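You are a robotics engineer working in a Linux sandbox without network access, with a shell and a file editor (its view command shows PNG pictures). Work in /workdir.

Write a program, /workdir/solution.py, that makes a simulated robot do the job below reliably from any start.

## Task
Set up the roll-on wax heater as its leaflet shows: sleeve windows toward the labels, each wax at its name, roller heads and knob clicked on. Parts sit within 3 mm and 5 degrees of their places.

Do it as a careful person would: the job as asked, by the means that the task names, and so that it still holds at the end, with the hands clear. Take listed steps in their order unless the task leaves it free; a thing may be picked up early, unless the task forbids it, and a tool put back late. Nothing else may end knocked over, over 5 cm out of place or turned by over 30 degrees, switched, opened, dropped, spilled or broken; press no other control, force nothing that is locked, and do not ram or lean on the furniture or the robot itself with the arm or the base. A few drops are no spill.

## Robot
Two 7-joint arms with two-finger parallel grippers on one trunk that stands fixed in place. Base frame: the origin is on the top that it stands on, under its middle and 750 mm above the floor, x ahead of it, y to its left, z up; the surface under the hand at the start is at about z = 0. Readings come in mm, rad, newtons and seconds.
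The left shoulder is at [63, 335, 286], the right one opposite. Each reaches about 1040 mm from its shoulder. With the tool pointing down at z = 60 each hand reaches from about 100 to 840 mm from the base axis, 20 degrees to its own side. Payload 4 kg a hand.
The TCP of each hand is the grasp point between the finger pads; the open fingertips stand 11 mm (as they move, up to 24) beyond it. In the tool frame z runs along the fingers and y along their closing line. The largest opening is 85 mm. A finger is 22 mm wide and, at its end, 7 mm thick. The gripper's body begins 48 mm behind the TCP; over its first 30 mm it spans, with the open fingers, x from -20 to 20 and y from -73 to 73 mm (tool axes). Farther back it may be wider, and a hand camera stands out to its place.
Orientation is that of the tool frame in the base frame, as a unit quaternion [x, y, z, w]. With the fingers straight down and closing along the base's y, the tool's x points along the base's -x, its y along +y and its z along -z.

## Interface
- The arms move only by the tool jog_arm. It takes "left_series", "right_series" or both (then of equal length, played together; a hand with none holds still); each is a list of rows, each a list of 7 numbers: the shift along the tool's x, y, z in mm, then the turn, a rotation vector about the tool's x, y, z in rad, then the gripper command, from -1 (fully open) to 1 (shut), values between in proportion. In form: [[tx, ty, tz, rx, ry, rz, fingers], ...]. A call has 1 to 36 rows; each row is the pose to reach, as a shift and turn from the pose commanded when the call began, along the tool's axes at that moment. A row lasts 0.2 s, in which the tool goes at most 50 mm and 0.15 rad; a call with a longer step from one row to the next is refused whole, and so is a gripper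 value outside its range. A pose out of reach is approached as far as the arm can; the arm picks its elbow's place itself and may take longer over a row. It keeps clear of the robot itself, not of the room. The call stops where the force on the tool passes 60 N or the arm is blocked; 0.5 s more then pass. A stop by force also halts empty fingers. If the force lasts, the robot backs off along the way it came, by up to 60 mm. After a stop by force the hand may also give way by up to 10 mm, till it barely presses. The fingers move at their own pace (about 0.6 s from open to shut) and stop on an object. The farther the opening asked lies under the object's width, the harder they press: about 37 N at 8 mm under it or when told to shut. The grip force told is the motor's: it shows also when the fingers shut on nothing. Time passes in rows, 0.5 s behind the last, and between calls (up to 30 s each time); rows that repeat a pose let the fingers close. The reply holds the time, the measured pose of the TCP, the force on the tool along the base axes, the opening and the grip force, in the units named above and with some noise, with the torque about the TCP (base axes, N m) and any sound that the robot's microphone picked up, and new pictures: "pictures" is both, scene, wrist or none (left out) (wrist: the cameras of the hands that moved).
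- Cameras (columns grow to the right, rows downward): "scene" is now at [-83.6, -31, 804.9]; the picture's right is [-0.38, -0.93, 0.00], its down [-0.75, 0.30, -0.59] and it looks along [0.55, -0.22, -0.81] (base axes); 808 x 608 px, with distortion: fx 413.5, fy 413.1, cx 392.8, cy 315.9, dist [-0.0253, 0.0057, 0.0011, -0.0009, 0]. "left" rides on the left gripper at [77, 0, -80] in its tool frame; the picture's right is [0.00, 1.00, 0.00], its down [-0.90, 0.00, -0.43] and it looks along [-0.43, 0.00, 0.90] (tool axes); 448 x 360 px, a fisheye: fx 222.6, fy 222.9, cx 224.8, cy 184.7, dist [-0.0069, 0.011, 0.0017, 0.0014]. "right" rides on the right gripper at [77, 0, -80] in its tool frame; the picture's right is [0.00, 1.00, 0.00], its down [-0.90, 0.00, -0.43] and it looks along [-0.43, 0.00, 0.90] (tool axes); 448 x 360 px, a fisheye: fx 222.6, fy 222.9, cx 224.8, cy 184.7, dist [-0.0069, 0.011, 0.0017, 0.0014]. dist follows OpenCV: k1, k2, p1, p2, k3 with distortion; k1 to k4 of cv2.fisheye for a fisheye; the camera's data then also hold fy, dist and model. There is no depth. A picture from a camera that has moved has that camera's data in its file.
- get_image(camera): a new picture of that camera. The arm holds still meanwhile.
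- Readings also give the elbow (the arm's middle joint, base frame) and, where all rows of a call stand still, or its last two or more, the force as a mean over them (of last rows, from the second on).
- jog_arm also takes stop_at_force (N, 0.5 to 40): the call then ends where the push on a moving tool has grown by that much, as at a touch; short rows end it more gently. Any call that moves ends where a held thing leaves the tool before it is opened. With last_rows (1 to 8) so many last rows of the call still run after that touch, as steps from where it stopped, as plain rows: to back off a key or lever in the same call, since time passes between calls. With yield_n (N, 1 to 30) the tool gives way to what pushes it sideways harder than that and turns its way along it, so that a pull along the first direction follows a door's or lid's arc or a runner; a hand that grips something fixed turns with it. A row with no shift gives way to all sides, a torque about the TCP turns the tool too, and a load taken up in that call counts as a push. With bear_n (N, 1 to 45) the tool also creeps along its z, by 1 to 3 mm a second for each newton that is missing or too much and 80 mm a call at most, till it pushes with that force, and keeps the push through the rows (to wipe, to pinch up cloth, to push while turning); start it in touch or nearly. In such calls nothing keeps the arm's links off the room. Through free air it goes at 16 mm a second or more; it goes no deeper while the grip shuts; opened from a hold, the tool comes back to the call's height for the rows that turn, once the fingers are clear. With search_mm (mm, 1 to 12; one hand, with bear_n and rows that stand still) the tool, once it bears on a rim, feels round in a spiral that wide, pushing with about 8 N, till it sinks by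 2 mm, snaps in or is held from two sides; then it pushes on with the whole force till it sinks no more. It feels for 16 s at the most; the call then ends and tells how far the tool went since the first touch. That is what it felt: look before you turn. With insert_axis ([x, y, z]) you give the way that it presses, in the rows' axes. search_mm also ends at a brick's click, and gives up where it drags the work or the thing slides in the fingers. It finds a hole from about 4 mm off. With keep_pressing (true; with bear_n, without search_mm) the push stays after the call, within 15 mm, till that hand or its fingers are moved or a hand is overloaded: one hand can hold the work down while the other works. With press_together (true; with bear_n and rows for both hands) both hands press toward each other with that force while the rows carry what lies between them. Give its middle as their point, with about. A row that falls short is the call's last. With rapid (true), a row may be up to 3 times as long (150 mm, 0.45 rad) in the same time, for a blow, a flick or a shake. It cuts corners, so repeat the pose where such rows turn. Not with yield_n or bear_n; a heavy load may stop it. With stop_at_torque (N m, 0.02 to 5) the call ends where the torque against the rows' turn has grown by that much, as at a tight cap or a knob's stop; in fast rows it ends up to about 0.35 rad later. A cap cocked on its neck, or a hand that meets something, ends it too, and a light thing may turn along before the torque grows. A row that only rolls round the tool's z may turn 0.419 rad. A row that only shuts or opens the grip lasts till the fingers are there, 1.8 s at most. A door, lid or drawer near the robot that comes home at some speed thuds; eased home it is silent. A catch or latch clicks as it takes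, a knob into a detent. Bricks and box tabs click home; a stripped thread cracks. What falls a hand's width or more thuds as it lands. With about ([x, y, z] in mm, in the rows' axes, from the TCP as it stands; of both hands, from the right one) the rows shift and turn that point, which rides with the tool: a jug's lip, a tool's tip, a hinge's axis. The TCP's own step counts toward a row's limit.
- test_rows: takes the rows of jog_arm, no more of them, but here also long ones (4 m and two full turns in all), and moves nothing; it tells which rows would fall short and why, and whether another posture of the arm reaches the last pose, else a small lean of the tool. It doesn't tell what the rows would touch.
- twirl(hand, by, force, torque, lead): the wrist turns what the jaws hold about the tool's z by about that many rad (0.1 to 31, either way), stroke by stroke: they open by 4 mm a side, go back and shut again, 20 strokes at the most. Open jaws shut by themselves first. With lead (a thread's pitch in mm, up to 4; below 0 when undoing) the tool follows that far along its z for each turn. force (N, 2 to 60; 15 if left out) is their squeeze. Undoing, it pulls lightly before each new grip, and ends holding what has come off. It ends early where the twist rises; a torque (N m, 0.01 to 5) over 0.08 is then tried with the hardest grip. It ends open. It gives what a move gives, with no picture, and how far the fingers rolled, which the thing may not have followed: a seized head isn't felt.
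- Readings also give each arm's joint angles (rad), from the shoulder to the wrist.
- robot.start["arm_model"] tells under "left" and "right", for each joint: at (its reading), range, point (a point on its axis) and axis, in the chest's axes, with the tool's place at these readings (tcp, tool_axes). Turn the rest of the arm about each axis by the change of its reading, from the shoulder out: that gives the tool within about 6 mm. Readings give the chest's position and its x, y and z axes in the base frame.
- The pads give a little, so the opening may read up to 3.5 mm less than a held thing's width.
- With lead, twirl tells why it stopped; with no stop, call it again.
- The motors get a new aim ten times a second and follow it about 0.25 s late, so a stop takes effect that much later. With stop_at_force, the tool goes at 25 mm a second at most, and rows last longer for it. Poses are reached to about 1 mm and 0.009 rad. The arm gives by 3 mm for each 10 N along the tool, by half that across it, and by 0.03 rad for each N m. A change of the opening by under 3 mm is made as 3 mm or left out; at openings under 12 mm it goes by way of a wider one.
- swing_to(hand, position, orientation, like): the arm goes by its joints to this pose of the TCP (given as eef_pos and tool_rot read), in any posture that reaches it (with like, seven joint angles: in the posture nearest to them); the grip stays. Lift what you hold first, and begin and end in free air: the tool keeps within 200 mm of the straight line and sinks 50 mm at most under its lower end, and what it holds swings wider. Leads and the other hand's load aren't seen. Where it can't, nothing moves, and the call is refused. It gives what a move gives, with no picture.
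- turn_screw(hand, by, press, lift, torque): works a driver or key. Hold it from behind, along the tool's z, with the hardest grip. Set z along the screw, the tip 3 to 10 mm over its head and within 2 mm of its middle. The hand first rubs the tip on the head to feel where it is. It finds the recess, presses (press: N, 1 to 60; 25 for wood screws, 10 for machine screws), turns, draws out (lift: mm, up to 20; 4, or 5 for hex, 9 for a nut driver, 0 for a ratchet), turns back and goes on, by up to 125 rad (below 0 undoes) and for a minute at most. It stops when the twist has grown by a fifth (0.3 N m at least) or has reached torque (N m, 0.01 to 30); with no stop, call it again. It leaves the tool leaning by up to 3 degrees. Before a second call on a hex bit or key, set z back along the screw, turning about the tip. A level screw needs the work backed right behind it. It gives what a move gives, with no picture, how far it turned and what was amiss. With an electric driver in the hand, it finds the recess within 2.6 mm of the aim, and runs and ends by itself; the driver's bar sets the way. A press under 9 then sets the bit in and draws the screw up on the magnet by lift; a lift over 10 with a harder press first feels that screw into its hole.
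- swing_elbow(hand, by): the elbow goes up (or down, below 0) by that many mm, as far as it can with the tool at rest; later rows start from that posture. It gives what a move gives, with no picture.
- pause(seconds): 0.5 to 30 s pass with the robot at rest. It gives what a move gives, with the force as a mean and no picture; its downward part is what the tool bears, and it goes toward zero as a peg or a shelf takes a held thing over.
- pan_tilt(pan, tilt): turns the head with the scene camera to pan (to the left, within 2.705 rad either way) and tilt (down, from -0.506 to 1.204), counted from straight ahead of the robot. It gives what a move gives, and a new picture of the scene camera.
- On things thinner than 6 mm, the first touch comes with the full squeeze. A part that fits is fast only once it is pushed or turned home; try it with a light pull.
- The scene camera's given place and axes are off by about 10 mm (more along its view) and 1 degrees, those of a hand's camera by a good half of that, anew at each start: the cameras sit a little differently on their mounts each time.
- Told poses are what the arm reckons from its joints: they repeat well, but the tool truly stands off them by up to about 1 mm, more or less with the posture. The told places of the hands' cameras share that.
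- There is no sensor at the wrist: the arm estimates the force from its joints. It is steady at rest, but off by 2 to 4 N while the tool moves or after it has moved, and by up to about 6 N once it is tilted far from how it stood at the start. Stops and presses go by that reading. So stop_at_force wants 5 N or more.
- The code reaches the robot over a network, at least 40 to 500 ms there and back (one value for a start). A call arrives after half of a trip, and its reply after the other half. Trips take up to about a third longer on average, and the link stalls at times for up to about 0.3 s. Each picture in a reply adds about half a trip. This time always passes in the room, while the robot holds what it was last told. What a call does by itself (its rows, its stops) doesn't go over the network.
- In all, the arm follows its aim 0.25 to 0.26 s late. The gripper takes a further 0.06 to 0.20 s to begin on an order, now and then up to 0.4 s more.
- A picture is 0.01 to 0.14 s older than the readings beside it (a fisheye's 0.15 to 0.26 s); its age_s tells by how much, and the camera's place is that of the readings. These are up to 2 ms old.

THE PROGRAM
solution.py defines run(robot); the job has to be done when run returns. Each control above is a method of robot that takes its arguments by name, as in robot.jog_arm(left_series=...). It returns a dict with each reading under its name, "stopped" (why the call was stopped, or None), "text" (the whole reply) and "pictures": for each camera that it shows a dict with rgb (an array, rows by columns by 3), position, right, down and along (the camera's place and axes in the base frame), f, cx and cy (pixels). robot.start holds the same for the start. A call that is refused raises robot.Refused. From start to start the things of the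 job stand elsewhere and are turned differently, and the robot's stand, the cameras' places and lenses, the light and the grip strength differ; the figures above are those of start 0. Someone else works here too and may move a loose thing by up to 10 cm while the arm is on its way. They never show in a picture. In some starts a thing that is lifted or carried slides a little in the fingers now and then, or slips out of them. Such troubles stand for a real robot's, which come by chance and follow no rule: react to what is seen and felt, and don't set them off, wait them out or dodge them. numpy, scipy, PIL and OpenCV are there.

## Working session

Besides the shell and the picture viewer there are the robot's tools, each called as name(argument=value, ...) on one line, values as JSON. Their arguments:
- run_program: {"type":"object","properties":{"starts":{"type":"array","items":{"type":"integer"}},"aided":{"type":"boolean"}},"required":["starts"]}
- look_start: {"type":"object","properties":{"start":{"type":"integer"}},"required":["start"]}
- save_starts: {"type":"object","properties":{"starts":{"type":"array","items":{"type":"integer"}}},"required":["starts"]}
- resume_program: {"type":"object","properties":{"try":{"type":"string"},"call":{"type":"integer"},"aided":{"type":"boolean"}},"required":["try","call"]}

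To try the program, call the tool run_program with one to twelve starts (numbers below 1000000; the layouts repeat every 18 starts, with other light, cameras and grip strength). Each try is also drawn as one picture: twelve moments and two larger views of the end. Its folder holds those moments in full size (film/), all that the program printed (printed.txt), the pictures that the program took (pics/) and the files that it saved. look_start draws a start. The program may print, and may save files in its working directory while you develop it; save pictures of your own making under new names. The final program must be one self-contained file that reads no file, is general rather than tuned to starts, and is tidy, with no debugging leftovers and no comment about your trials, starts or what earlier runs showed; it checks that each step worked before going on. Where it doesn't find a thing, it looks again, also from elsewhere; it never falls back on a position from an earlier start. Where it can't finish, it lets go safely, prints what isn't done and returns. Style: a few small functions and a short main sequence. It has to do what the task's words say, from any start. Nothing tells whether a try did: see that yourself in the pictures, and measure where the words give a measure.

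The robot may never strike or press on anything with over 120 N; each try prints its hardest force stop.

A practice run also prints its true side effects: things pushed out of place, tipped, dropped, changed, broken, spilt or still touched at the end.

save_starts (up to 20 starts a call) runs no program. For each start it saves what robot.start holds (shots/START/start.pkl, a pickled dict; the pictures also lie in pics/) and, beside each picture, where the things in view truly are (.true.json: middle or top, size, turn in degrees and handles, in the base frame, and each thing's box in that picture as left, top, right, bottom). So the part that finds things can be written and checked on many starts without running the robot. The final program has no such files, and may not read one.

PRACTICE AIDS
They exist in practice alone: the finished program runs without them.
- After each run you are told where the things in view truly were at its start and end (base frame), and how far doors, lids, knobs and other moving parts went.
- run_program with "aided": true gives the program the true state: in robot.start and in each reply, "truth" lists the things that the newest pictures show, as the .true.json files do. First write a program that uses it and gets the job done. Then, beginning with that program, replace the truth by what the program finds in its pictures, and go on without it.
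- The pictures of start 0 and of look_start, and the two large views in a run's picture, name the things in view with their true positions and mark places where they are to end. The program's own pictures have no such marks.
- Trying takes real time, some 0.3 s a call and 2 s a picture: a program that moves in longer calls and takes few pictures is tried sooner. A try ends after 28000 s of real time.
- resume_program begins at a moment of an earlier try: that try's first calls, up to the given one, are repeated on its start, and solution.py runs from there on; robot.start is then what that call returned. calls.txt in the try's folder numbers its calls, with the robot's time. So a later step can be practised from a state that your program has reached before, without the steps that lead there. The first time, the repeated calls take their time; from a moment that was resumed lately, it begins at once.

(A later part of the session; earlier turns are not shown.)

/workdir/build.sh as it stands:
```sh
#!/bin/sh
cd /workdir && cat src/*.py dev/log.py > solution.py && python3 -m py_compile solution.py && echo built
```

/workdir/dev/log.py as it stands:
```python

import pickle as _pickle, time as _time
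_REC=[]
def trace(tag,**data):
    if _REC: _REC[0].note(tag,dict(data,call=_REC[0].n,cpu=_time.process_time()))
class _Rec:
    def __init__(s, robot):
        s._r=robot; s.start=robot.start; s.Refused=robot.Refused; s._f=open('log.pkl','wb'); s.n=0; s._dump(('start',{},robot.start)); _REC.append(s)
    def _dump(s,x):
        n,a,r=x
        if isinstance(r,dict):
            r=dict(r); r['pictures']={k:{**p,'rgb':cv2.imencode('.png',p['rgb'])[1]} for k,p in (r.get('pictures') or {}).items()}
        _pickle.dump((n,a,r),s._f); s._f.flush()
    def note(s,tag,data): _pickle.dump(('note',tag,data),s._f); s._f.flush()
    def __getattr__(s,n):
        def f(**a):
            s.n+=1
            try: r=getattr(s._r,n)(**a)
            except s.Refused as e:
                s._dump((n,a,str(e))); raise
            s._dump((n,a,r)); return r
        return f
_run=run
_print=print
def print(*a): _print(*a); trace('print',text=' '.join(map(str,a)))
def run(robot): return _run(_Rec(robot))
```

run_program(starts=[1,8,5], aided=true)

```text
start 1: the program ran to its end; ended at 534 s after 146 calls; force stops 0; side effects: none; picture: runs/020_start1/film.png
truly, at the start (base frame, mm): heater dock middle [428.0, -215.0, 32.0], turned -46.0 degrees; heating sleeve middle [55.0, -162.0, 44.0], turned -24.0 degrees; honey roll-on cartridge middle [687.0, -399.0, 63.0], turned 122.0 degrees; roller cover middle [190.0, -140.0, 20.0], turned -46.0 degrees; heating sleeve middle [199.0, -47.0, 52.0], turned 54.0 degrees; rose roll-on cartridge middle [611.0, -529.0, 63.0], turned -78.0 degrees; roller cover middle [263.0, -100.0, 20.0], turned -129.0 degrees; heating sleeve middle [219.0, 61.0, 52.0], turned -168.0 degrees; aloe roll-on cartridge middle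 [352.0, -427.0, 17.0], turned 159.0 degrees; roller cover middle [290.0, -42.0, 20.0], turned -46.0 degrees; roller head middle [474.0, -403.0, 23.0], turned -43.0 degrees; roller head middle [548.0, -406.0, 23.0], turned -46.0 degrees; roller head middle [598.0, -357.0, 23.0], turned -46.0 degrees; heat knob middle [312.0, -275.0, 18.0], turned -15.0 degrees; wax heater leaflet middle [514.0, -26.0, 133.0], turned -49.0 degrees; wax board middle [398.0, -245.0, 4.0], turned -46.0 degrees
truly, at the end (base frame, mm): heater dock middle [428.0, -215.0, 32.0], turned -46.0 degrees; heating sleeve middle [55.0, -162.0, 44.0], turned -24.0 degrees; honey roll-on cartridge middle [687.0, -400.0, 63.0], turned 122.0 degrees; roller cover middle [168.0, -166.0, 18.0], turned -48.0 degrees; heating sleeve middle [199.0, -47.0, 52.0], turned 54.0 degrees; rose roll-on cartridge middle [611.0, -529.0, 63.0], turned -78.0 degrees; roller cover middle [263.0, -100.0, 20.0], turned -129.0 degrees; heating sleeve middle [219.0, 61.0, 52.0], turned -168.0 degrees; aloe roll-on cartridge middle [333.0, -407.0, 13.0], turned 149.0 degrees; roller cover middle [290.0, -42.0, 20.0], turned -46.0 degrees; roller head middle [449.0, -430.0, 23.0], turned -45.0 degrees; roller head middle [548.0, -406.0, 23.0], turned -46.0 degrees; roller head middle [598.0, -357.0, 23.0], turned -46.0 degrees; heat knob middle [287.0, -240.0, 18.0], turned -24.0 degrees
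cover: the hands have no way to get at the cover
cover upright 1.0 moved [ 1. -1. -0.] 0
head upright 1.0 moved [-24. -28.   9.] 0
knob upright 1.0 moved [-25.  35.   2.] 0
aloe upright -0.1 moved [-20.  16.  -4.] 90
cover upright 1.0 moved [-22. -26.  -2.] 24
rose upright 1.0 moved [ 1. -1.  4.] 0

start 8: the program ran to its end; ended at 543 s after 153 calls; force stops 0; side effects: none; picture: runs/020_start8/film.png
truly, at the start (base frame, mm): heater dock middle [355.0, -281.0, 32.0], turned -45.0 degrees; heating sleeve middle [-5.0, -229.0, 44.0], turned 10.0 degrees; honey roll-on cartridge middle [684.0, -587.0, 25.0], turned -62.0 degrees; roller cover middle [249.0, -337.0, 20.0], turned 18.0 degrees; heating sleeve middle [58.0, -103.0, 52.0], turned 72.0 degrees; rose roll-on cartridge middle [401.0, -638.0, 25.0], turned -149.0 degrees; roller cover middle [173.0, -124.0, 20.0], turned 90.0 degrees; heating sleeve middle [105.0, 22.0, 51.0], turned 77.0 degrees; aloe roll-on cartridge middle [281.0, -504.0, 13.0], turned 106.0 degrees; roller cover middle [260.0, -107.0, 20.0], turned -135.0 degrees; roller head middle [428.0, -520.0, 23.0], turned -45.0 degrees; roller head middle [477.0, -470.0, 23.0], turned -45.0 degrees; roller head middle [527.0, -421.0, 23.0], turned -45.0 degrees; heat knob middle [183.0, -298.0, 18.0], turned -111.0 degrees; wax heater leaflet middle [502.0, -149.0, 133.0], turned -44.0 degrees; practice nail stick middle [670.0, 62.0, 4.0], turned -125.0 degrees
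truly, at the end (base frame, mm): heater dock middle [355.0, -281.0, 32.0], turned -45.0 degrees; heating sleeve middle [-5.0, -229.0, 44.0], turned 10.0 degrees; honey roll-on cartridge middle [684.0, -587.0, 25.0], turned -62.0 degrees; roller cover middle [204.0, -353.0, 18.0], turned 12.0 degrees; heating sleeve middle [58.0, -103.0, 52.0], turned 72.0 degrees; rose roll-on cartridge middle [423.0, -659.0, 25.0], turned 33.0 degrees; roller cover middle [173.0, -124.0, 20.0], turned 90.0 degrees; heating sleeve middle [105.0, 23.0, 50.0], turned 77.0 degrees; aloe roll-on cartridge middle [269.0, -475.0, 13.0], turned 88.0 degrees; roller cover middle [260.0, -107.0, 20.0], turned -135.0 degrees; roller head middle [428.0, -520.0, 23.0], turned -45.0 degrees; roller head middle [508.0, -504.0, 23.0], turned -47.0 degrees; roller head middle [527.0, -421.0, 23.0], turned -45.0 degrees; heat knob middle [177.0, -255.0, 18.0], turned -118.0 degrees
cover: the hands have no way to get at the cover
cover upright 1.0 moved [ 0. -1. -0.] 0
head upright 1.0 moved [ 30. -34.   9.] 0
knob upright 1.0 moved [-7. 43.  2.] 0
aloe upright -0.0 moved [-16.  28.   0.] 90
cover upright 1.0 moved [-45. -17.  -2.] 10
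rose upright 0.0 moved [ 18. -23.  -0.] 90

start 5: the program ran to its end; ended at 520 s after 149 calls; force stops 0; side effects: none; picture: runs/020_start5/film.png
truly, at the start (base frame, mm): heater dock middle [426.0, -211.0, 32.0], turned -45.0 degrees; heating sleeve middle [93.0, -182.0, 44.0], turned 14.0 degrees; honey roll-on cartridge middle [461.0, -379.0, 63.0], turned 148.0 degrees; roller cover middle [202.0, -102.0, 20.0], turned -101.0 degrees; heating sleeve middle [57.0, 70.0, 19.0], turned -129.0 degrees; rose roll-on cartridge middle [613.0, -614.0, 55.0], turned -83.0 degrees; roller cover middle [340.0, -319.0, 20.0], turned 98.0 degrees; heating sleeve middle [190.0, 90.0, 52.0], turned -92.0 degrees; aloe roll-on cartridge middle [758.0, -358.0, 13.0], turned -20.0 degrees; roller cover middle [315.0, -28.0, 20.0], turned -77.0 degrees; roller head middle [473.0, -476.0, 20.0], turned 152.0 degrees; roller head middle [599.0, -401.0, 23.0], turned -142.0 degrees; roller head middle [632.0, -338.0, 23.0], turned 144.0 degrees; heat knob middle [296.0, -203.0, 18.0], turned -124.0 degrees; wax heater leaflet middle [550.0, -47.0, 133.0], turned -46.0 degrees; wax board middle [396.0, -240.0, 4.0], turned -45.0 degrees
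truly, at the end (base frame, mm): heater dock middle [426.0, -211.0, 32.0], turned -45.0 degrees; heating sleeve middle [93.0, -182.0, 44.0], turned 14.0 degrees; honey roll-on cartridge middle [461.0, -379.0, 63.0], turned 148.0 degrees; roller cover middle [214.0, -50.0, 20.0], turned -104.0 degrees; heating sleeve middle [57.0, 70.0, 19.0], turned -129.0 degrees; rose roll-on cartridge middle [610.0, -603.0, 55.0], turned -80.0 degrees; roller cover middle [340.0, -319.0, 20.0], turned 98.0 degrees; heating sleeve middle [190.0, 90.0, 52.0], turned -92.0 degrees; aloe roll-on cartridge middle [710.0, -282.0, 13.0], turned -21.0 degrees; roller cover middle [276.0, -34.0, 20.0], turned -77.0 degrees; roller head middle [473.0, -476.0, 20.0], turned 152.0 degrees; roller head middle [599.0, -401.0, 23.0], turned -142.0 degrees; roller head middle [632.0, -338.0, 23.0], turned 144.0 degrees; heat knob middle [255.0, -189.0, 18.0], turned -147.0 degrees
cover upright 1.0 moved [13. 52. -0.] 0
knob upright 1.0 moved [-41.  14.   2.] 0
aloe upright 0.0 moved [-47.  81.  -0.] 90
cover upright 1.0 moved [-39.  -6.  -0.] 0
rose upright 1.0 moved [-2. 11.  4.] 0
```

```bash
cd /workdir && ./build.sh && cat dev/plan_all.sh && nproc && timeout 550 sh dev/plan_all.sh 2>&1 | tail -30
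```

```text
built
cd /workdir; (OMP_NUM_THREADS=1 python3 dev/t_plan.py 0 1 5 6 7 8 12 17 3 > tmp/p1 2>&1 & OMP_NUM_THREADS=1 python3 dev/t_plan.py 10 11 13 14 15 16 2 4 9 > tmp/p2 2>&1; wait); cat tmp/p1 tmp/p2 | sed -E 's/ [a-z]+:\.( |$)/ /g; s/ [a-z]+:\.( |$)/ /g;s/ [a-z]+:\.( |$)/ /g;s/ [a-z]+:\.( |$)/ /g; s/ o20.20//g'
2
0 ro:[3.9 45>45 w50]. al:[6.2 0>0 w50][3.8 45>45 w50].(6s) 
1 al:[5.2 35>60 w50]. co:[6.5 0>0 w56 o9/9] 
5 sl:[2.8 30>30 w38]. sl:[16.7 45>45 w62 o9/9][5.8 45>45 w62].(5s) al:[3.8 45>45 w50]. 
6 kn:[7.0 14>45 w30 o20/9]. 
7 kn:[5.4 30>30 w30 o9/20].(5s) al:[5.7 0>0 w50][4.1 45>45 w50].(10s) co:[4.0 30>30 w56]. 
8 kn:[4.5 30>30 w30].(5s) sl:S0.20[8.6 60>60 w38]. ho:[4.9 0>0 w26][3.7 30>60 w26].(10s) ro:[3.7 30>60 w26]. al:[5.0 30>60 w50]. co:[4.0 30>30 w56]. co:[6.4 0>0 w56 o9/9]
12 
17 
3 
10 sl:S0.50[6.8 30>30 w38 o45/20]. ro:[6.0 15>15 w26][3.7 30>60 w26].(6s) al:[5.4 30>60 w50]. 
11 kn:[OTHER 5.8 15>15 w30] co:[8.0 45>45 w56]. co:[7.8 45>45 w56 o9/20]. co:[OTHER 5.5 2>15 w56].
13 ho:[8.3 15>15 w50][5.1 30>60 w50]. 
14 sl:S0.35[6.7 45>45 w38 o27/20]. al:[5.7 35>60 w50]. 
15 kn:[4.0 15>30 w30].(5s) sl:[2.0 21>30 w38]. 
16 ho:[5.5 29>60 w50]. 
2 sl:[2.8 30>30 w62]. 
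4 sl:[2.9 15>15 w62]. 
9 
```

run_program(starts=[70,71,72,73,74,75,76,77,78,79,80,81], aided=true)

```text
start 70: the program ran to its end; ended at 1107 s after 466 calls; force stops 0; side effects: none; picture: runs/021_start70/film.png
truly, at the start (base frame, mm): heater dock middle [508.0, -289.0, 32.0], turned 140.0 degrees; heating sleeve middle [193.0, -151.0, 52.0], turned 153.0 degrees; honey roll-on cartridge middle [755.0, -373.0, 15.0], turned -11.0 degrees; roller cover middle [258.0, -209.0, 20.0], turned -45.0 degrees; heating sleeve middle [237.0, -81.0, 52.0], turned -45.0 degrees; rose roll-on cartridge middle [519.0, -598.0, 55.0], turned -103.0 degrees; roller cover middle [392.0, -341.0, 20.0], turned 77.0 degrees; heating sleeve middle [350.0, 119.0, 44.0], turned 27.0 degrees; aloe roll-on cartridge middle [798.0, -514.0, 63.0], turned 34.0 degrees; roller cover middle [375.0, -100.0, 20.0], turned -163.0 degrees; roller head middle [537.0, -491.0, 23.0], turned -138.0 degrees; roller head middle [634.0, -498.0, 23.0], turned -136.0 degrees; roller head middle [668.0, -421.0, 23.0], turned -45.0 degrees; heat knob middle [315.0, -238.0, 18.0], turned -118.0 degrees; wax heater leaflet middle [640.0, -138.0, 133.0], turned -45.0 degrees; wax board middle [467.0, -311.0, 4.0], turned -45.0 degrees
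truly, at the end (base frame, mm): heater dock middle [509.0, -289.0, 32.0], turned 140.0 degrees; heating sleeve middle [454.0, -253.0, 68.0], turned 140.0 degrees; honey roll-on cartridge middle [584.0, -362.0, 89.0], turned -40.0 degrees; roller cover middle [453.0, -252.0, 160.0], turned 140.0 degrees; heating sleeve middle [584.0, -362.0, 68.0], turned 140.0 degrees; rose roll-on cartridge middle [519.0, -308.0, 89.0], turned -40.0 degrees; roller cover middle [584.0, -363.0, 160.0], turned 140.0 degrees; heating sleeve middle [519.0, -308.0, 68.0], turned 140.0 degrees; aloe roll-on cartridge middle [453.0, -253.0, 89.0], turned -40.0 degrees; roller cover middle [520.0, -308.0, 160.0], turned 140.0 degrees; roller head middle [453.0, -253.0, 150.0], turned -40.0 degrees; roller head middle [584.0, -362.0, 150.0], turned 140.0 degrees; roller head middle [519.0, -308.0, 151.0], turned -40.0 degrees; heat knob middle [409.0, -210.0, 54.0], turned -59.0 degrees
The heater is set up.

start 71: the program ran to its end; ended at 2190 s after 756 calls; force stops 0; side effects: none; picture: runs/021_start71/film.png
truly, at the start (base frame, mm): heater dock middle [496.0, -281.0, 32.0], turned -45.0 degrees; heating sleeve middle [249.0, -144.0, 52.0], turned 135.0 degrees; honey roll-on cartridge middle [738.0, -456.0, 63.0], turned 140.0 degrees; roller cover middle [272.0, -75.0, 20.0], turned 63.0 degrees; heating sleeve middle [190.0, -21.0, 49.0], turned 122.0 degrees; rose roll-on cartridge middle [459.0, -677.0, 55.0], turned 93.0 degrees; roller cover middle [371.0, -336.0, 20.0], turned -148.0 degrees; heating sleeve middle [437.0, 91.0, 44.0], turned -118.0 degrees; aloe roll-on cartridge middle [729.0, -534.0, 63.0], turned -148.0 degrees;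 roller cover middle [357.0, -110.0, 20.0], turned -45.0 degrees; roller head middle [530.0, -489.0, 23.0], turned -142.0 degrees; roller head middle [619.0, -470.0, 23.0], turned -45.0 degrees; roller head middle [668.0, -421.0, 23.0], turned -45.0 degrees; heat knob middle [336.0, -265.0, 18.0], turned -45.0 degrees; wax board middle [467.0, -311.0, 4.0], turned -45.0 degrees; wax heater leaflet middle [679.0, -185.0, 133.0], turned -43.0 degrees
truly, at the end (base frame, mm): heater dock middle [498.0, -281.0, 32.0], turned -45.0 degrees; heating sleeve middle [550.0, -322.0, 68.0], turned -45.0 degrees; honey roll-on cartridge middle [430.0, -203.0, 89.0], turned 135.0 degrees; roller cover middle [272.0, -75.0, 20.0], turned 63.0 degrees; heating sleeve middle [490.0, -262.0, 68.0], turned -45.0 degrees; rose roll-on cartridge middle [490.0, -262.0, 89.0], turned 135.0 degrees; roller cover middle [372.0, -336.0, 20.0], turned -148.0 degrees; heating sleeve middle [430.0, -202.0, 68.0], turned -45.0 degrees; aloe roll-on cartridge middle [550.0, -322.0, 89.0], turned 135.0 degrees; roller cover middle [358.0, -110.0, 20.0], turned -45.0 degrees; roller head middle [430.0, -203.0, 151.0], turned 135.0 degrees; roller head middle [490.0, -262.0, 151.0], turned -45.0 degrees; roller head middle [540.0, -492.0, 21.0], turned 135.0 degrees; heat knob middle [591.0, -369.0, 54.0], turned 148.0 degrees
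Not done: aloe roller head, honey cover, rose cover, aloe cover

start 72: the program ran to its end; ended at 1330 s after 528 calls; force stops 0; side effects: none; picture: runs/021_start72/film.png
truly, at the start (base frame, mm): heater dock middle [496.0, -281.0, 32.0], turned -45.0 degrees; heating sleeve middle [187.0, -156.0, 52.0], turned 122.0 degrees; honey roll-on cartridge middle [505.0, -488.0, 63.0], turned -19.0 degrees; roller cover middle [325.0, -254.0, 20.0], turned 103.0 degrees; heating sleeve middle [237.0, -81.0, 52.0], turned -45.0 degrees; rose roll-on cartridge middle [760.0, -655.0, 13.0], turned -91.0 degrees; roller cover middle [272.0, -185.0, 20.0], turned -62.0 degrees; heating sleeve middle [269.0, 6.0, 52.0], turned -165.0 degrees; aloe roll-on cartridge middle [368.0, -451.0, 13.0], turned -84.0 degrees; roller cover middle [347.0, -131.0, 20.0], turned -16.0 degrees; roller head middle [562.0, -540.0, 23.0], turned -55.0 degrees; roller head middle [642.0, -492.0, 23.0], turned -63.0 degrees; roller head middle [689.0, -437.0, 23.0], turned -79.0 degrees; heat knob middle [392.0, -288.0, 18.0], turned 68.0 degrees; wax board middle [467.0, -311.0, 4.0], turned -45.0 degrees; wax heater leaflet middle [571.0, -106.0, 133.0], turned -46.0 degrees
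truly, at the end (base frame, mm): heater dock middle [498.0, -281.0, 32.0], turned -45.0 degrees; heating sleeve middle [549.0, -322.0, 68.0], turned -45.0 degrees; honey roll-on cartridge middle [429.0, -201.0, 89.0], turned -45.0 degrees; roller cover middle [550.0, -322.0, 160.0], turned 135.0 degrees; heating sleeve middle [488.0, -261.0, 68.0], turned -45.0 degrees; rose roll-on cartridge middle [488.0, -261.0, 89.0], turned -45.0 degrees; roller cover middle [489.0, -261.0, 160.0], turned 135.0 degrees; heating sleeve middle [429.0, -201.0, 68.0], turned -45.0 degrees; aloe roll-on cartridge middle [549.0, -322.0, 89.0], turned 135.0 degrees; roller cover middle [430.0, -201.0, 160.0], turned 135.0 degrees; roller head middle [429.0, -201.0, 151.0], turned -45.0 degrees; roller head middle [488.0, -261.0, 150.0], turned -45.0 degrees; roller head middle [549.0, -322.0, 151.0], turned -45.0 degrees; heat knob middle [591.0, -369.0, 54.0], turned -37.0 degrees
The heater is set up.

start 73: the program ran to its end; ended at 1384 s after 520 calls; force stops 0; side effects: none; picture: runs/021_start73/film.png
truly, at the start (base frame, mm): heater dock middle [428.0, -215.0, 32.0], turned -46.0 degrees; heating sleeve middle [55.0, -162.0, 44.0], turned -24.0 degrees; honey roll-on cartridge middle [687.0, -399.0, 63.0], turned 122.0 degrees; roller cover middle [190.0, -140.0, 20.0], turned -46.0 degrees; heating sleeve middle [199.0, -47.0, 52.0], turned 54.0 degrees; rose roll-on cartridge middle [611.0, -529.0, 63.0], turned -78.0 degrees; roller cover middle [263.0, -100.0, 20.0], turned -129.0 degrees; heating sleeve middle [219.0, 61.0, 52.0], turned -168.0 degrees; aloe roll-on cartridge middle [352.0, -427.0, 17.0], turned 159.0 degrees;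 roller cover middle [290.0, -42.0, 20.0], turned -46.0 degrees; roller head middle [474.0, -403.0, 23.0], turned -43.0 degrees; roller head middle [548.0, -406.0, 23.0], turned -46.0 degrees; roller head middle [598.0, -357.0, 23.0], turned -46.0 degrees; heat knob middle [312.0, -275.0, 18.0], turned -15.0 degrees; wax heater leaflet middle [514.0, -26.0, 133.0], turned -49.0 degrees; buffer block middle [783.0, 6.0, 13.0], turned -65.0 degrees
truly, at the end (base frame, mm): heater dock middle [428.0, -216.0, 32.0], turned -46.0 degrees; heating sleeve middle [479.0, -256.0, 68.0], turned -46.0 degrees; honey roll-on cartridge middle [360.0, -135.0, 89.0], turned -46.0 degrees; roller cover middle [419.0, -196.0, 160.0], turned -46.0 degrees; heating sleeve middle [360.0, -135.0, 68.0], turned -46.0 degrees; rose roll-on cartridge middle [419.0, -196.0, 89.0], turned -46.0 degrees; roller cover middle [479.0, -257.0, 160.0], turned 134.0 degrees; heating sleeve middle [419.0, -196.0, 68.0], turned -46.0 degrees; aloe roll-on cartridge middle [478.0, -256.0, 89.0], turned -46.0 degrees; roller cover middle [361.0, -135.0, 160.0], turned -46.0 degrees; roller head middle [419.0, -196.0, 151.0], turned -46.0 degrees; roller head middle [478.0, -256.0, 151.0], turned -46.0 degrees; roller head middle [360.0, -135.0, 150.0], turned 134.0 degrees; heat knob middle [520.0, -305.0, 54.0], turned -149.0 degrees
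honey roller head: the head is not where it was
The heater is set up.

start 74: the program ran to its end; ended at 1034 s after 446 calls; force stops 0; side effects: none; picture: runs/021_start74/film.png
truly, at the start (base frame, mm): heater dock middle [426.0, -211.0, 32.0], turned -45.0 degrees; heating sleeve middle [80.0, -192.0, 44.0], turned -32.0 degrees; honey roll-on cartridge middle [715.0, -426.0, 63.0], turned 90.0 degrees; roller cover middle [205.0, -170.0, 20.0], turned 78.0 degrees; heating sleeve middle [202.0, -49.0, 52.0], turned 175.0 degrees; rose roll-on cartridge middle [476.0, -638.0, 55.0], turned 65.0 degrees; roller cover middle [347.0, -279.0, 20.0], turned 9.0 degrees; heating sleeve middle [218.0, 42.0, 52.0], turned -45.0 degrees; aloe roll-on cartridge middle [649.0, -480.0, 63.0], turned 105.0 degrees; roller cover middle [295.0, -52.0, 20.0], turned -132.0 degrees; roller head middle [499.0, -449.0, 23.0], turned -45.0 degrees; roller head middle [568.0, -416.0, 23.0], turned 68.0 degrees; roller head middle [630.0, -365.0, 23.0], turned -37.0 degrees; heat knob middle [266.0, -226.0, 18.0], turned -127.0 degrees; wax heater leaflet middle [574.0, -89.0, 133.0], turned -45.0 degrees; wax board middle [396.0, -240.0, 4.0], turned -45.0 degrees
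truly, at the end (base frame, mm): heater dock middle [426.0, -211.0, 32.0], turned -45.0 degrees; heating sleeve middle [478.0, -251.0, 68.0], turned -45.0 degrees; honey roll-on cartridge middle [358.0, -131.0, 89.0], turned -45.0 degrees; roller cover middle [358.0, -131.0, 160.0], turned 135.0 degrees; heating sleeve middle [418.0, -191.0, 68.0], turned -45.0 degrees; rose roll-on cartridge middle [418.0, -191.0, 89.0], turned 135.0 degrees; roller cover middle [478.0, -251.0, 160.0], turned 135.0 degrees; heating sleeve middle [358.0, -131.0, 68.0], turned -45.0 degrees; aloe roll-on cartridge middle [478.0, -251.0, 89.0], turned 135.0 degrees; roller cover middle [418.0, -191.0, 160.0], turned 135.0 degrees; roller head middle [418.0, -191.0, 151.0], turned -45.0 degrees; roller head middle [358.0, -131.0, 151.0], turned -45.0 degrees; roller head middle [478.0, -251.0, 150.0], turned -45.0 degrees; heat knob middle [520.0, -298.0, 54.0], turned 98.0 degrees
The heater is set up.

start 75: the program ran to its end; ended at 1151 s after 450 calls; force stops 0; side effects: none; picture: runs/021_start75/film.png
truly, at the start (base frame, mm): heater dock middle [505.0, -297.0, 32.0], turned -46.0 degrees; heating sleeve middle [196.0, -143.0, 52.0], turned -46.0 degrees; honey roll-on cartridge middle [771.0, -508.0, 63.0], turned -24.0 degrees; roller cover middle [268.0, -220.0, 20.0], turned -46.0 degrees; heating sleeve middle [230.0, -63.0, 52.0], turned -102.0 degrees; rose roll-on cartridge middle [543.0, -663.0, 55.0], turned -13.0 degrees; roller cover middle [337.0, -186.0, 20.0], turned 137.0 degrees; heating sleeve middle [418.0, -17.0, 44.0], turned -119.0 degrees; aloe roll-on cartridge middle [731.0, -573.0, 63.0], turned -99.0 degrees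; roller cover middle [369.0, -122.0, 20.0], turned -46.0 degrees; roller head middle [529.0, -470.0, 23.0], turned 118.0 degrees; roller head middle [662.0, -521.0, 23.0], turned 103.0 degrees; roller head middle [712.0, -448.0, 23.0], turned -112.0 degrees; heat knob middle [364.0, -274.0, 18.0], turned 131.0 degrees; wax board middle [475.0, -326.0, 4.0], turned -46.0 degrees; wax heater leaflet middle [682.0, -197.0, 133.0], turned -43.0 degrees
truly, at the end (base frame, mm): heater dock middle [506.0, -296.0, 32.0], turned -46.0 degrees; heating sleeve middle [556.0, -338.0, 68.0], turned -46.0 degrees; honey roll-on cartridge middle [439.0, -216.0, 89.0], turned -46.0 degrees; roller cover middle [557.0, -338.0, 160.0], turned -46.0 degrees; heating sleeve middle [498.0, -277.0, 68.0], turned -46.0 degrees; rose roll-on cartridge middle [498.0, -277.0, 89.0], turned -46.0 degrees; roller cover middle [498.0, -277.0, 160.0], turned -46.0 degrees; heating sleeve middle [438.0, -215.0, 68.0], turned -46.0 degrees; aloe roll-on cartridge middle [556.0, -338.0, 89.0], turned -46.0 degrees; roller cover middle [439.0, -215.0, 160.0], turned 134.0 degrees; roller head middle [556.0, -338.0, 151.0], turned 134.0 degrees; roller head middle [439.0, -215.0, 151.0], turned 134.0 degrees; roller head middle [498.0, -277.0, 151.0], turned -46.0 degrees; heat knob middle [598.0, -386.0, 54.0], turned 140.0 degrees
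The heater is set up.

start 76: the program ran to its end; ended at 1203 s after 441 calls; force stops 0; side effects: none; picture: runs/021_start76/film.png
truly, at the start (base frame, mm): heater dock middle [451.0, -212.0, 32.0], turned -48.0 degrees; heating sleeve middle [58.0, -147.0, 44.0], turned 157.0 degrees; honey roll-on cartridge middle [477.0, -378.0, 63.0], turned 45.0 degrees; roller cover middle [211.0, -106.0, 20.0], turned -141.0 degrees; heating sleeve middle [139.0, 28.0, 52.0], turned -152.0 degrees; rose roll-on cartridge middle [425.0, -612.0, 55.0], turned 136.0 degrees; roller cover middle [313.0, -244.0, 20.0], turned -72.0 degrees; heating sleeve middle [205.0, 83.0, 52.0], turned -4.0 degrees; aloe roll-on cartridge middle [680.0, -431.0, 63.0], turned 126.0 degrees; roller cover middle [308.0, -63.0, 20.0], turned -124.0 degrees; roller head middle [378.0, -349.0, 23.0], turned -62.0 degrees; roller head middle [548.0, -400.0, 23.0], turned -45.0 degrees; roller head middle [622.0, -338.0, 23.0], turned 174.0 degrees; heat knob middle [221.0, -186.0, 18.0], turned -69.0 degrees; wax heater leaflet middle [527.0, -38.0, 133.0], turned -44.0 degrees; wax board middle [396.0, -240.0, 4.0], turned -45.0 degrees
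truly, at the end (base frame, mm): heater dock middle [452.0, -212.0, 32.0], turned -48.0 degrees; heating sleeve middle [500.0, -255.0, 68.0], turned -49.0 degrees; honey roll-on cartridge middle [388.0, -128.0, 89.0], turned -48.0 degrees; roller cover middle [388.0, -127.0, 160.0], turned -49.0 degrees; heating sleeve middle [388.0, -128.0, 68.0], turned -48.0 degrees; rose roll-on cartridge middle [444.0, -191.0, 89.0], turned 132.0 degrees; roller cover middle [444.0, -191.0, 160.0], turned -48.0 degrees; heating sleeve middle [444.0, -191.0, 68.0], turned -48.0 degrees; aloe roll-on cartridge middle [500.0, -255.0, 89.0], turned 132.0 degrees; roller cover middle [499.0, -255.0, 160.0], turned 132.0 degrees; roller head middle [444.0, -191.0, 150.0], turned -49.0 degrees; roller head middle [388.0, -127.0, 150.0], turned 131.0 degrees; roller head middle [500.0, -255.0, 150.0], turned 132.0 degrees; heat knob middle [540.0, -305.0, 54.0], turned -117.0 degrees
The heater is set up.

start 77: the program ran to its end; ended at 2544 s after 978 calls; force stops 0; side effects: none; picture: runs/021_start77/film.png
truly, at the start (base frame, mm): heater dock middle [426.0, -211.0, 32.0], turned -45.0 degrees; heating sleeve middle [93.0, -182.0, 44.0], turned 14.0 degrees; honey roll-on cartridge middle [461.0, -379.0, 63.0], turned 148.0 degrees; roller cover middle [202.0, -102.0, 20.0], turned -101.0 degrees; heating sleeve middle [57.0, 70.0, 19.0], turned -129.0 degrees; rose roll-on cartridge middle [613.0, -614.0, 55.0], turned -83.0 degrees; roller cover middle [340.0, -319.0, 20.0], turned 98.0 degrees; heating sleeve middle [190.0, 90.0, 52.0], turned -92.0 degrees; aloe roll-on cartridge middle [758.0, -358.0, 13.0], turned -20.0 degrees; roller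 cover middle [315.0, -28.0, 20.0], turned -77.0 degrees; roller head middle [473.0, -476.0, 20.0], turned 152.0 degrees; roller head middle [599.0, -401.0, 23.0], turned -142.0 degrees; roller head middle [632.0, -338.0, 23.0], turned 144.0 degrees; heat knob middle [296.0, -203.0, 18.0], turned -124.0 degrees; wax heater leaflet middle [550.0, -47.0, 133.0], turned -46.0 degrees; wax board middle [396.0, -240.0, 4.0], turned -45.0 degrees
truly, at the end (base frame, mm): heater dock middle [426.0, -211.0, 32.0], turned -45.0 degrees; heating sleeve middle [418.0, -191.0, 68.0], turned -45.0 degrees; honey roll-on cartridge middle [357.0, -131.0, 89.0], turned -45.0 degrees; roller cover middle [202.0, -102.0, 20.0], turned -101.0 degrees; heating sleeve middle [478.0, -251.0, 68.0], turned -45.0 degrees; rose roll-on cartridge middle [418.0, -190.0, 89.0], turned -45.0 degrees; roller cover middle [341.0, -319.0, 20.0], turned 98.0 degrees; heating sleeve middle [357.0, -131.0, 68.0], turned -45.0 degrees; aloe roll-on cartridge middle [478.0, -251.0, 89.0], turned -45.0 degrees; roller cover middle [316.0, -28.0, 20.0], turned -77.0 degrees; roller head middle [418.0, -190.0, 151.0], turned 135.0 degrees; roller head middle [357.0, -131.0, 151.0], turned 135.0 degrees; roller head middle [535.0, -483.0, 21.0], turned -15.0 degrees; heat knob middle [519.0, -298.0, 54.0], turned -84.0 degrees
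aloe sleeve: the sleeve slipped out of the fingers
aloe cartridge: the aloe slipped out of the fingers
aloe cartridge: the aloe slipped out of the fingers
aloe roller head: the aloe roller head does not go in
Not done: aloe roller head, honey cover, rose cover, aloe cover

start 78: the program ran to its end; ended at 1131 s after 460 calls; force stops 0; side effects: none; picture: runs/021_start78/film.png
truly, at the start (base frame, mm): heater dock middle [426.0, -211.0, 32.0], turned -45.0 degrees; heating sleeve middle [127.0, -99.0, 52.0], turned 56.0 degrees; honey roll-on cartridge middle [707.0, -448.0, 63.0], turned 102.0 degrees; roller cover middle [353.0, -315.0, 20.0], turned -151.0 degrees; heating sleeve middle [127.0, -1.0, 52.0], turned 50.0 degrees; rose roll-on cartridge middle [554.0, -489.0, 63.0], turned 7.0 degrees; roller cover middle [297.0, -252.0, 20.0], turned 135.0 degrees; heating sleeve middle [306.0, 39.0, 48.0], turned -167.0 degrees; aloe roll-on cartridge middle [619.0, -423.0, 63.0], turned 133.0 degrees; roller cover middle [333.0, -26.0, 19.0], turned 52.0 degrees; roller head middle [430.0, -387.0, 23.0], turned 150.0 degrees; roller head middle [548.0, -399.0, 23.0], turned -45.0 degrees; roller head middle [598.0, -350.0, 23.0], turned -45.0 degrees; heat knob middle [216.0, -210.0, 16.0], turned -47.0 degrees; wax heater leaflet middle [603.0, -124.0, 133.0], turned -48.0 degrees; wax board middle [396.0, -240.0, 4.0], turned -45.0 degrees
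truly, at the end (base frame, mm): heater dock middle [426.0, -211.0, 32.0], turned -45.0 degrees; heating sleeve middle [418.0, -191.0, 68.0], turned -45.0 degrees; honey roll-on cartridge middle [358.0, -130.0, 89.0], turned -46.0 degrees; roller cover middle [358.0, -130.0, 160.0], turned 135.0 degrees; heating sleeve middle [478.0, -251.0, 68.0], turned -45.0 degrees; rose roll-on cartridge middle [418.0, -190.0, 89.0], turned -45.0 degrees; roller cover middle [419.0, -190.0, 160.0], turned 135.0 degrees; heating sleeve middle [358.0, -130.0, 68.0], turned -45.0 degrees; aloe roll-on cartridge middle [477.0, -251.0, 89.0], turned 136.0 degrees; roller cover middle [478.0, -251.0, 160.0], turned -45.0 degrees; roller head middle [418.0, -190.0, 151.0], turned -46.0 degrees; roller head middle [358.0, -130.0, 150.0], turned 135.0 degrees; roller head middle [477.0, -251.0, 150.0], turned -45.0 degrees; heat knob middle [519.0, -298.0, 54.0], turned 96.0 degrees
honey roller head: the head is not where it was
The heater is set up.

start 79: the program ran to its end; ended at 1361 s after 534 calls; force stops 0; side effects: none; picture: runs/021_start79/film.png
truly, at the start (base frame, mm): heater dock middle [355.0, -281.0, 32.0], turned -45.0 degrees; heating sleeve middle [54.0, -157.0, 52.0], turned -15.0 degrees; honey roll-on cartridge middle [603.0, -453.0, 63.0], turned 149.0 degrees; roller cover middle [117.0, -209.0, 20.0], turned -45.0 degrees; heating sleeve middle [85.0, -89.0, 52.0], turned 122.0 degrees; rose roll-on cartridge middle [379.0, -668.0, 55.0], turned -105.0 degrees; roller cover middle [166.0, -159.0, 20.0], turned -45.0 degrees; heating sleeve middle [180.0, 30.0, 47.0], turned -10.0 degrees; aloe roll-on cartridge middle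 [592.0, -673.0, 13.0], turned 10.0 degrees; roller cover middle [216.0, -110.0, 20.0], turned -45.0 degrees; roller head middle [368.0, -511.0, 20.0], turned 142.0 degrees; roller head middle [477.0, -470.0, 23.0], turned -45.0 degrees; roller head middle [527.0, -421.0, 23.0], turned -45.0 degrees; heat knob middle [158.0, -255.0, 18.0], turned 0.0 degrees; wax heater leaflet middle [505.0, -156.0, 133.0], turned -51.0 degrees; wax board middle [325.0, -311.0, 4.0], turned -45.0 degrees
truly, at the end (base frame, mm): heater dock middle [356.0, -281.0, 32.0], turned -45.0 degrees; heating sleeve middle [407.0, -322.0, 68.0], turned -45.0 degrees; honey roll-on cartridge middle [287.0, -201.0, 89.0], turned -45.0 degrees; roller cover middle [407.0, -321.0, 160.0], turned 135.0 degrees; heating sleeve middle [347.0, -261.0, 68.0], turned -45.0 degrees; rose roll-on cartridge middle [346.0, -261.0, 89.0], turned -45.0 degrees; roller cover middle [347.0, -261.0, 160.0], turned -45.0 degrees; heating sleeve middle [287.0, -201.0, 68.0], turned -45.0 degrees; aloe roll-on cartridge middle [406.0, -321.0, 89.0], turned 135.0 degrees; roller cover middle [288.0, -201.0, 160.0], turned 135.0 degrees; roller head middle [346.0, -261.0, 150.0], turned 135.0 degrees; roller head middle [287.0, -201.0, 151.0], turned 135.0 degrees; roller head middle [406.0, -321.0, 150.0], turned -45.0 degrees; heat knob middle [449.0, -369.0, 54.0], turned -90.0 degrees
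The heater is set up.

start 80: the program ran to its end; ended at 1852 s after 643 calls; force stops 0; side effects: none; picture: runs/021_start80/film.png
truly, at the start (base frame, mm): heater dock middle [355.0, -281.0, 32.0], turned -45.0 degrees; heating sleeve middle [-5.0, -229.0, 44.0], turned 10.0 degrees; honey roll-on cartridge middle [684.0, -587.0, 25.0], turned -62.0 degrees; roller cover middle [249.0, -337.0, 20.0], turned 18.0 degrees; heating sleeve middle [58.0, -103.0, 52.0], turned 72.0 degrees; rose roll-on cartridge middle [401.0, -637.0, 25.0], turned -149.0 degrees; roller cover middle [173.0, -124.0, 20.0], turned 90.0 degrees; heating sleeve middle [105.0, 22.0, 51.0], turned 77.0 degrees; aloe roll-on cartridge middle [281.0, -504.0, 13.0], turned 106.0 degrees; roller cover middle [260.0, -107.0, 20.0], turned -135.0 degrees; roller head middle [428.0, -520.0, 23.0], turned -45.0 degrees; roller head middle [477.0, -470.0, 23.0], turned -45.0 degrees; roller head middle [527.0, -421.0, 23.0], turned -45.0 degrees; heat knob middle [183.0, -298.0, 18.0], turned -111.0 degrees; wax heater leaflet middle [502.0, -149.0, 133.0], turned -44.0 degrees; wax board middle [325.0, -311.0, 4.0], turned -45.0 degrees
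truly, at the end (base frame, mm): heater dock middle [354.0, -283.0, 32.0], turned -46.0 degrees; heating sleeve middle [405.0, -324.0, 68.0], turned -45.0 degrees; honey roll-on cartridge middle [287.0, -202.0, 89.0], turned -46.0 degrees; roller cover middle [406.0, -324.0, 160.0], turned -45.0 degrees; heating sleeve middle [287.0, -202.0, 68.0], turned -46.0 degrees; rose roll-on cartridge middle [347.0, -264.0, 89.0], turned 134.0 degrees; roller cover middle [347.0, -264.0, 160.0], turned -46.0 degrees; heating sleeve middle [347.0, -264.0, 68.0], turned -46.0 degrees; aloe roll-on cartridge middle [406.0, -324.0, 89.0], turned -45.0 degrees; roller cover middle [287.0, -202.0, 160.0], turned 134.0 degrees; roller head middle [347.0, -264.0, 150.0], turned -46.0 degrees; roller head middle [287.0, -202.0, 150.0], turned -46.0 degrees; roller head middle [406.0, -324.0, 151.0], turned -45.0 degrees; heat knob middle [447.0, -372.0, 54.0], turned 161.0 degrees
The heater is set up.

start 81: the program ran to its end; ended at 1809 s after 622 calls; force stops 0; side effects: none; picture: runs/021_start81/film.png
truly, at the start (base frame, mm): heater dock middle [496.0, -281.0, 32.0], turned -45.0 degrees; heating sleeve middle [194.0, -148.0, 52.0], turned -168.0 degrees; honey roll-on cartridge middle [757.0, -522.0, 63.0], turned -44.0 degrees; roller cover middle [297.0, -297.0, 18.0], turned 37.0 degrees; heating sleeve middle [237.0, -81.0, 52.0], turned -45.0 degrees; rose roll-on cartridge middle [564.0, -649.0, 55.0], turned 180.0 degrees; roller cover middle [271.0, -177.0, 20.0], turned 58.0 degrees; heating sleeve middle [360.0, 21.0, 44.0], turned 74.0 degrees; aloe roll-on cartridge middle [504.0, -459.0, 63.0], turned 142.0 degrees; roller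 cover middle [357.0, -110.0, 20.0], turned -45.0 degrees; roller head middle [569.0, -520.0, 23.0], turned -45.0 degrees; roller head middle [619.0, -470.0, 23.0], turned -45.0 degrees; roller head middle [695.0, -432.0, 23.0], turned -100.0 degrees; heat knob middle [359.0, -247.0, 18.0], turned -49.0 degrees; wax heater leaflet middle [680.0, -176.0, 133.0], turned -48.0 degrees; wax board middle [467.0, -311.0, 4.0], turned -45.0 degrees
truly, at the end (base frame, mm): heater dock middle [497.0, -281.0, 32.0], turned -45.0 degrees; heating sleeve middle [489.0, -261.0, 68.0], turned -45.0 degrees; honey roll-on cartridge middle [428.0, -201.0, 89.0], turned -45.0 degrees; roller cover middle [548.0, -321.0, 160.0], turned -45.0 degrees; heating sleeve middle [548.0, -321.0, 68.0], turned -45.0 degrees; rose roll-on cartridge middle [489.0, -261.0, 89.0], turned 135.0 degrees; roller cover middle [489.0, -261.0, 160.0], turned 135.0 degrees; heating sleeve middle [428.0, -201.0, 68.0], turned -45.0 degrees; aloe roll-on cartridge middle [547.0, -321.0, 89.0], turned 135.0 degrees; roller cover middle [429.0, -201.0, 160.0], turned 135.0 degrees; roller head middle [489.0, -261.0, 150.0], turned -45.0 degrees; roller head middle [547.0, -321.0, 150.0], turned -45.0 degrees; roller head middle [428.0, -201.0, 150.0], turned -45.0 degrees; heat knob middle [590.0, -369.0, 54.0], turned -92.0 degrees
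aloe sleeve: the sleeve slipped out of the fingers
aloe cartridge: the aloe slipped out of the fingers
aloe cover: the cover slipped out of the fingers
aloe cover: the cover slipped out of the fingers
aloe cover: the cover slipped out of the fingers
The heater is set up.
```

```bash
cd /workdir; cat dev/notes.py; cat dev/common.py; python3 dev/notes.py 021_start71 330 760 inspect move down print | cut -c1-230 | head -60
```

```text
import sys,pickle,numpy as np
def notes(f):
    with open(f,'rb') as h:
        while True:
            try: n,a,r=pickle.load(h)
            except Exception: break
            if n=='note': yield a,r
def fmt(k,v):
    if k=='off': return '[%s | %s]'%(' '.join('%.1f'%x for x in v[:3]),' '.join('%.1f'%x for x in np.degrees(v[3:])))
    if k=='things': return '\n   '+'\n   '.join('%s %.2f %s yaw %.0f tilt %.0f'%(a,b,T[:3,3].round(),np.degrees(np.arctan2(T[1,0],T[0,0])),np.degrees(np.arccos(np.clip(T[2,2],-1,1)))) for a,b,T in v)
    if k=='found': return 'None' if not v else '%.2f '%v[0]+fmt('',v[1])
    if isinstance(v,np.ndarray) and v.shape==(4,4): return '%s y%.0f t%.0f'%(v[:3,3].round(1),np.degrees(np.arctan2(v[1,0],v[0,0])),np.degrees(np.arccos(np.clip(v[2,2],-1,1))))
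    if isinstance(v,(float,np.floating)): return '%.2f'%v
    return str(v)
if __name__=='__main__':
    np.set_printoptions(suppress=True)
    lo,hi=(int(sys.argv[2]),int(sys.argv[3])) if len(sys.argv)>3 else (0,1e9); tags=sys.argv[4].split(',') if len(sys.argv)>4 else None
    for tag,d in notes('/workdir/runs/%s/log.pkl'%sys.argv[1]):
        if lo<=d['call']<=hi and (not tags or tag in tags): print(d['call'],tag,' '.join('%s=%s'%(k,fmt(k,v)) for k,v in d.items() if k not in('call','cpu')))
import pickle,sys,time,glob
SRC=''.join(open(f).read() for f in sorted(glob.glob('/workdir/src/*.py')))
def trace(*a,**k): pass
exec(compile(SRC,'/workdir/tmp/all.py','exec')); open('/workdir/tmp/all.py','w').write(SRC)
np.set_printoptions(suppress=True,precision=2,linewidth=170)
KIND={'heater dock':'dock','heating sleeve':'sleeve','roller head':'head','roller cover':'cover','heat knob':'knob','wax board':'board','wax heater leaflet':'leaflet','honey roll-on cartridge':'honey','rose roll-on cartridge':'rose','aloe roll-on cartridge':'aloe'}
CEN={'dock':23.5,'sleeve':44,'head':14.5,'cover':12,'knob':9.5,'board':4,'leaflet':132.5,'honey':55,'rose':55,'aloe':55}
class FA:
    def __init__(s): s.mount=np.eye(4)
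def survey_views(f):
    st,L=pickle.load(open(f,'rb')); a=FA(); V=[]; truth={}
    for l in L:
        a.pose,a.gap=l['pose'],l['gap']; V.append(View(l['pic'],a))
    return st,a,V,[t for t in st['truth'] if t['name'] in KIND]
def draw(view,things,sc=2,blockers=np.empty((0,4,4))):
    im=cv2.resize(view.picture['rgb'][...,::-1],None,fx=sc,fy=sc,interpolation=cv2.INTER_CUBIC)
    for t in things:
        bl=np.concatenate([blockers]+[grown(o.blocks,-1) for o in things if o is not t and o.kind!='board'])
        p,g,_,o,w,s=match_edges(view,t.shape,t.pose,1.5,bl)
        if len(p):
            for a,c in zip(view.project(p),s): cv2.circle(im,tuple(int(round(x)) for x in (a+.5)*sc-.5),1,(0,200,0) if c>.4 else (0,0,255),-1)
    return im[::-1,::-1] if view.arm else im
def mont(ims,cols,out='/workdir/tmp/a.png'):
    ims=list(ims); h=max(i.shape[0] for i in ims); w=max(i.shape[1] for i in ims)
    ims=[cv2.copyMakeBorder(np.ascontiguousarray(i),0,h-i.shape[0],0,w-i.shape[1],0) for i in ims]
    while len(ims)%cols: ims.append(ims[0]*0)
    cv2.imwrite(out,np.vstack([np.hstack(ims[i:i+cols]) for i in range(0,len(ims),cols)]))
def centre(t): return place(t.pose,CEN[t.kind]*Z)
def yawtilt(T): return np.degrees([np.arctan2(T[1,0],T[0,0]),np.arccos(np.clip(T[2,2],-1,1))])
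def load_log(f):
    out=[]
    with open(f,'rb') as h:
        while True:
            try: n,a,r=pickle.load(h)
            except Exception: break
            if n!='note' and isinstance(r,dict):
                for p in r['pictures'].values(): p['rgb']=cv2.imdecode(p['rgb'],1)
            out.append((n,a,r))
    return out
def judge(t,tr):
    c=centre(t); best=min((x for x in tr if KIND.get(x['name']) not in (None,'dock','board','leaflet')),key=lambda x:norm(np.array(x['centre'])-c))
    d=c-best['centre']; ok=KIND[best['name']]==t.kind and norm(d)<9
    yt=yawtilt(t.pose)
    return ok,'%-6s %.2f lead %4.0f %s %s'%(t.kind,t.score,t.lead,'OK ' if ok else 'BAD(%s)'%KIND[best['name']] if norm(d)<60 else 'ghost',(d.round(1) if norm(d)<60 else c.round()))+' yaw %.0f/%s tilt %.0f/%s'%(yt[0],best.get('yaw'),yt[1],best.get('tilt'))
def replay(name):
    """calls (index = call number), notes, and views with the right mount"""
    L=load_log('/workdir/runs/%s/log.pkl'%name); calls=[x for x in L if x[0]!='note']; N=[(a,r) for n,a,r in L if n=='note']
    class R: start=calls[0][2]
    arms={s:Arm(R,s) for s in ('left','right')}; V={}
    for i,(n,a,r) in enumerate(calls):
        if isinstance(r,dict):
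            for s,A in arms.items():
                if s+'_eef_pos' in r: A.read(r)
            if n=='get_image': A=arms[a['camera']]; V[i]=View(r['pictures'][a['camera']],A); V[i].tool=A.pose.copy(); V[i].gap=A.gap; V[i].truth=r.get('truth')
            if n=='pan_tilt': V[i]=View(r['pictures']['scene']); V[i].truth=r.get('truth')
    for t,d in N:
        if t=='stock':
            used=[v.arm for v in V.values() if v.arm][0]; used.mount=d['mount']
    return calls,N,V,arms
def crop(im,sc,box=(70,300,100,350)): return im[int(box[0]*sc):int(box[1]*sc),int(box[2]*sc):int(box[3]*sc)]
339 inspect kind=head found=None
344 inspect kind=head found=0.73 [ 611.9 -528.2   28. ] y166 t120
370 inspect kind=head found=None
375 inspect kind=head found=0.74 [ 606.9 -539.    28.7] y135 t120
399 inspect kind=head found=None
404 inspect kind=head found=0.75 [ 607.3 -539.1   28.7] y134 t120
428 inspect kind=head found=None
434 inspect kind=head found=0.74 [ 607.6 -539.6   28.5] y135 t120
458 inspect kind=head found=None
464 inspect kind=head found=0.74 [ 607.2 -538.7   28.1] y136 t120
488 inspect kind=head found=None
494 inspect kind=head found=0.74 [ 606.9 -538.8   28.3] y136 t120
519 inspect kind=head found=None
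524 inspect kind=head found=0.74 [ 608.9 -539.6   28.6] y165 t120
547 inspect kind=head found=None
552 inspect kind=head found=0.72 [ 552.5 -483.3   28. ] y165 t120
578 inspect kind=head found=None
585 inspect kind=head found=0.76 [ 549.7 -483.    28. ] y136 t120
609 inspect kind=head found=None
615 inspect kind=head found=0.75 [ 607.2 -538.5   28.6] y135 t120
639 inspect kind=head found=None
645 inspect kind=head found=0.75 [ 607.7 -537.9   28.4] y135 t120
670 inspect kind=head found=None
677 inspect kind=head found=0.75 [ 605.5 -536.7   28.3] y105 t120
702 inspect kind=head found=None
707 inspect kind=head found=0.73 [ 609.3 -539.1   28.2] y165 t120
730 inspect kind=head found=None
735 inspect kind=head found=0.72 [ 552.9 -482.3   28.2] y165 t120
```

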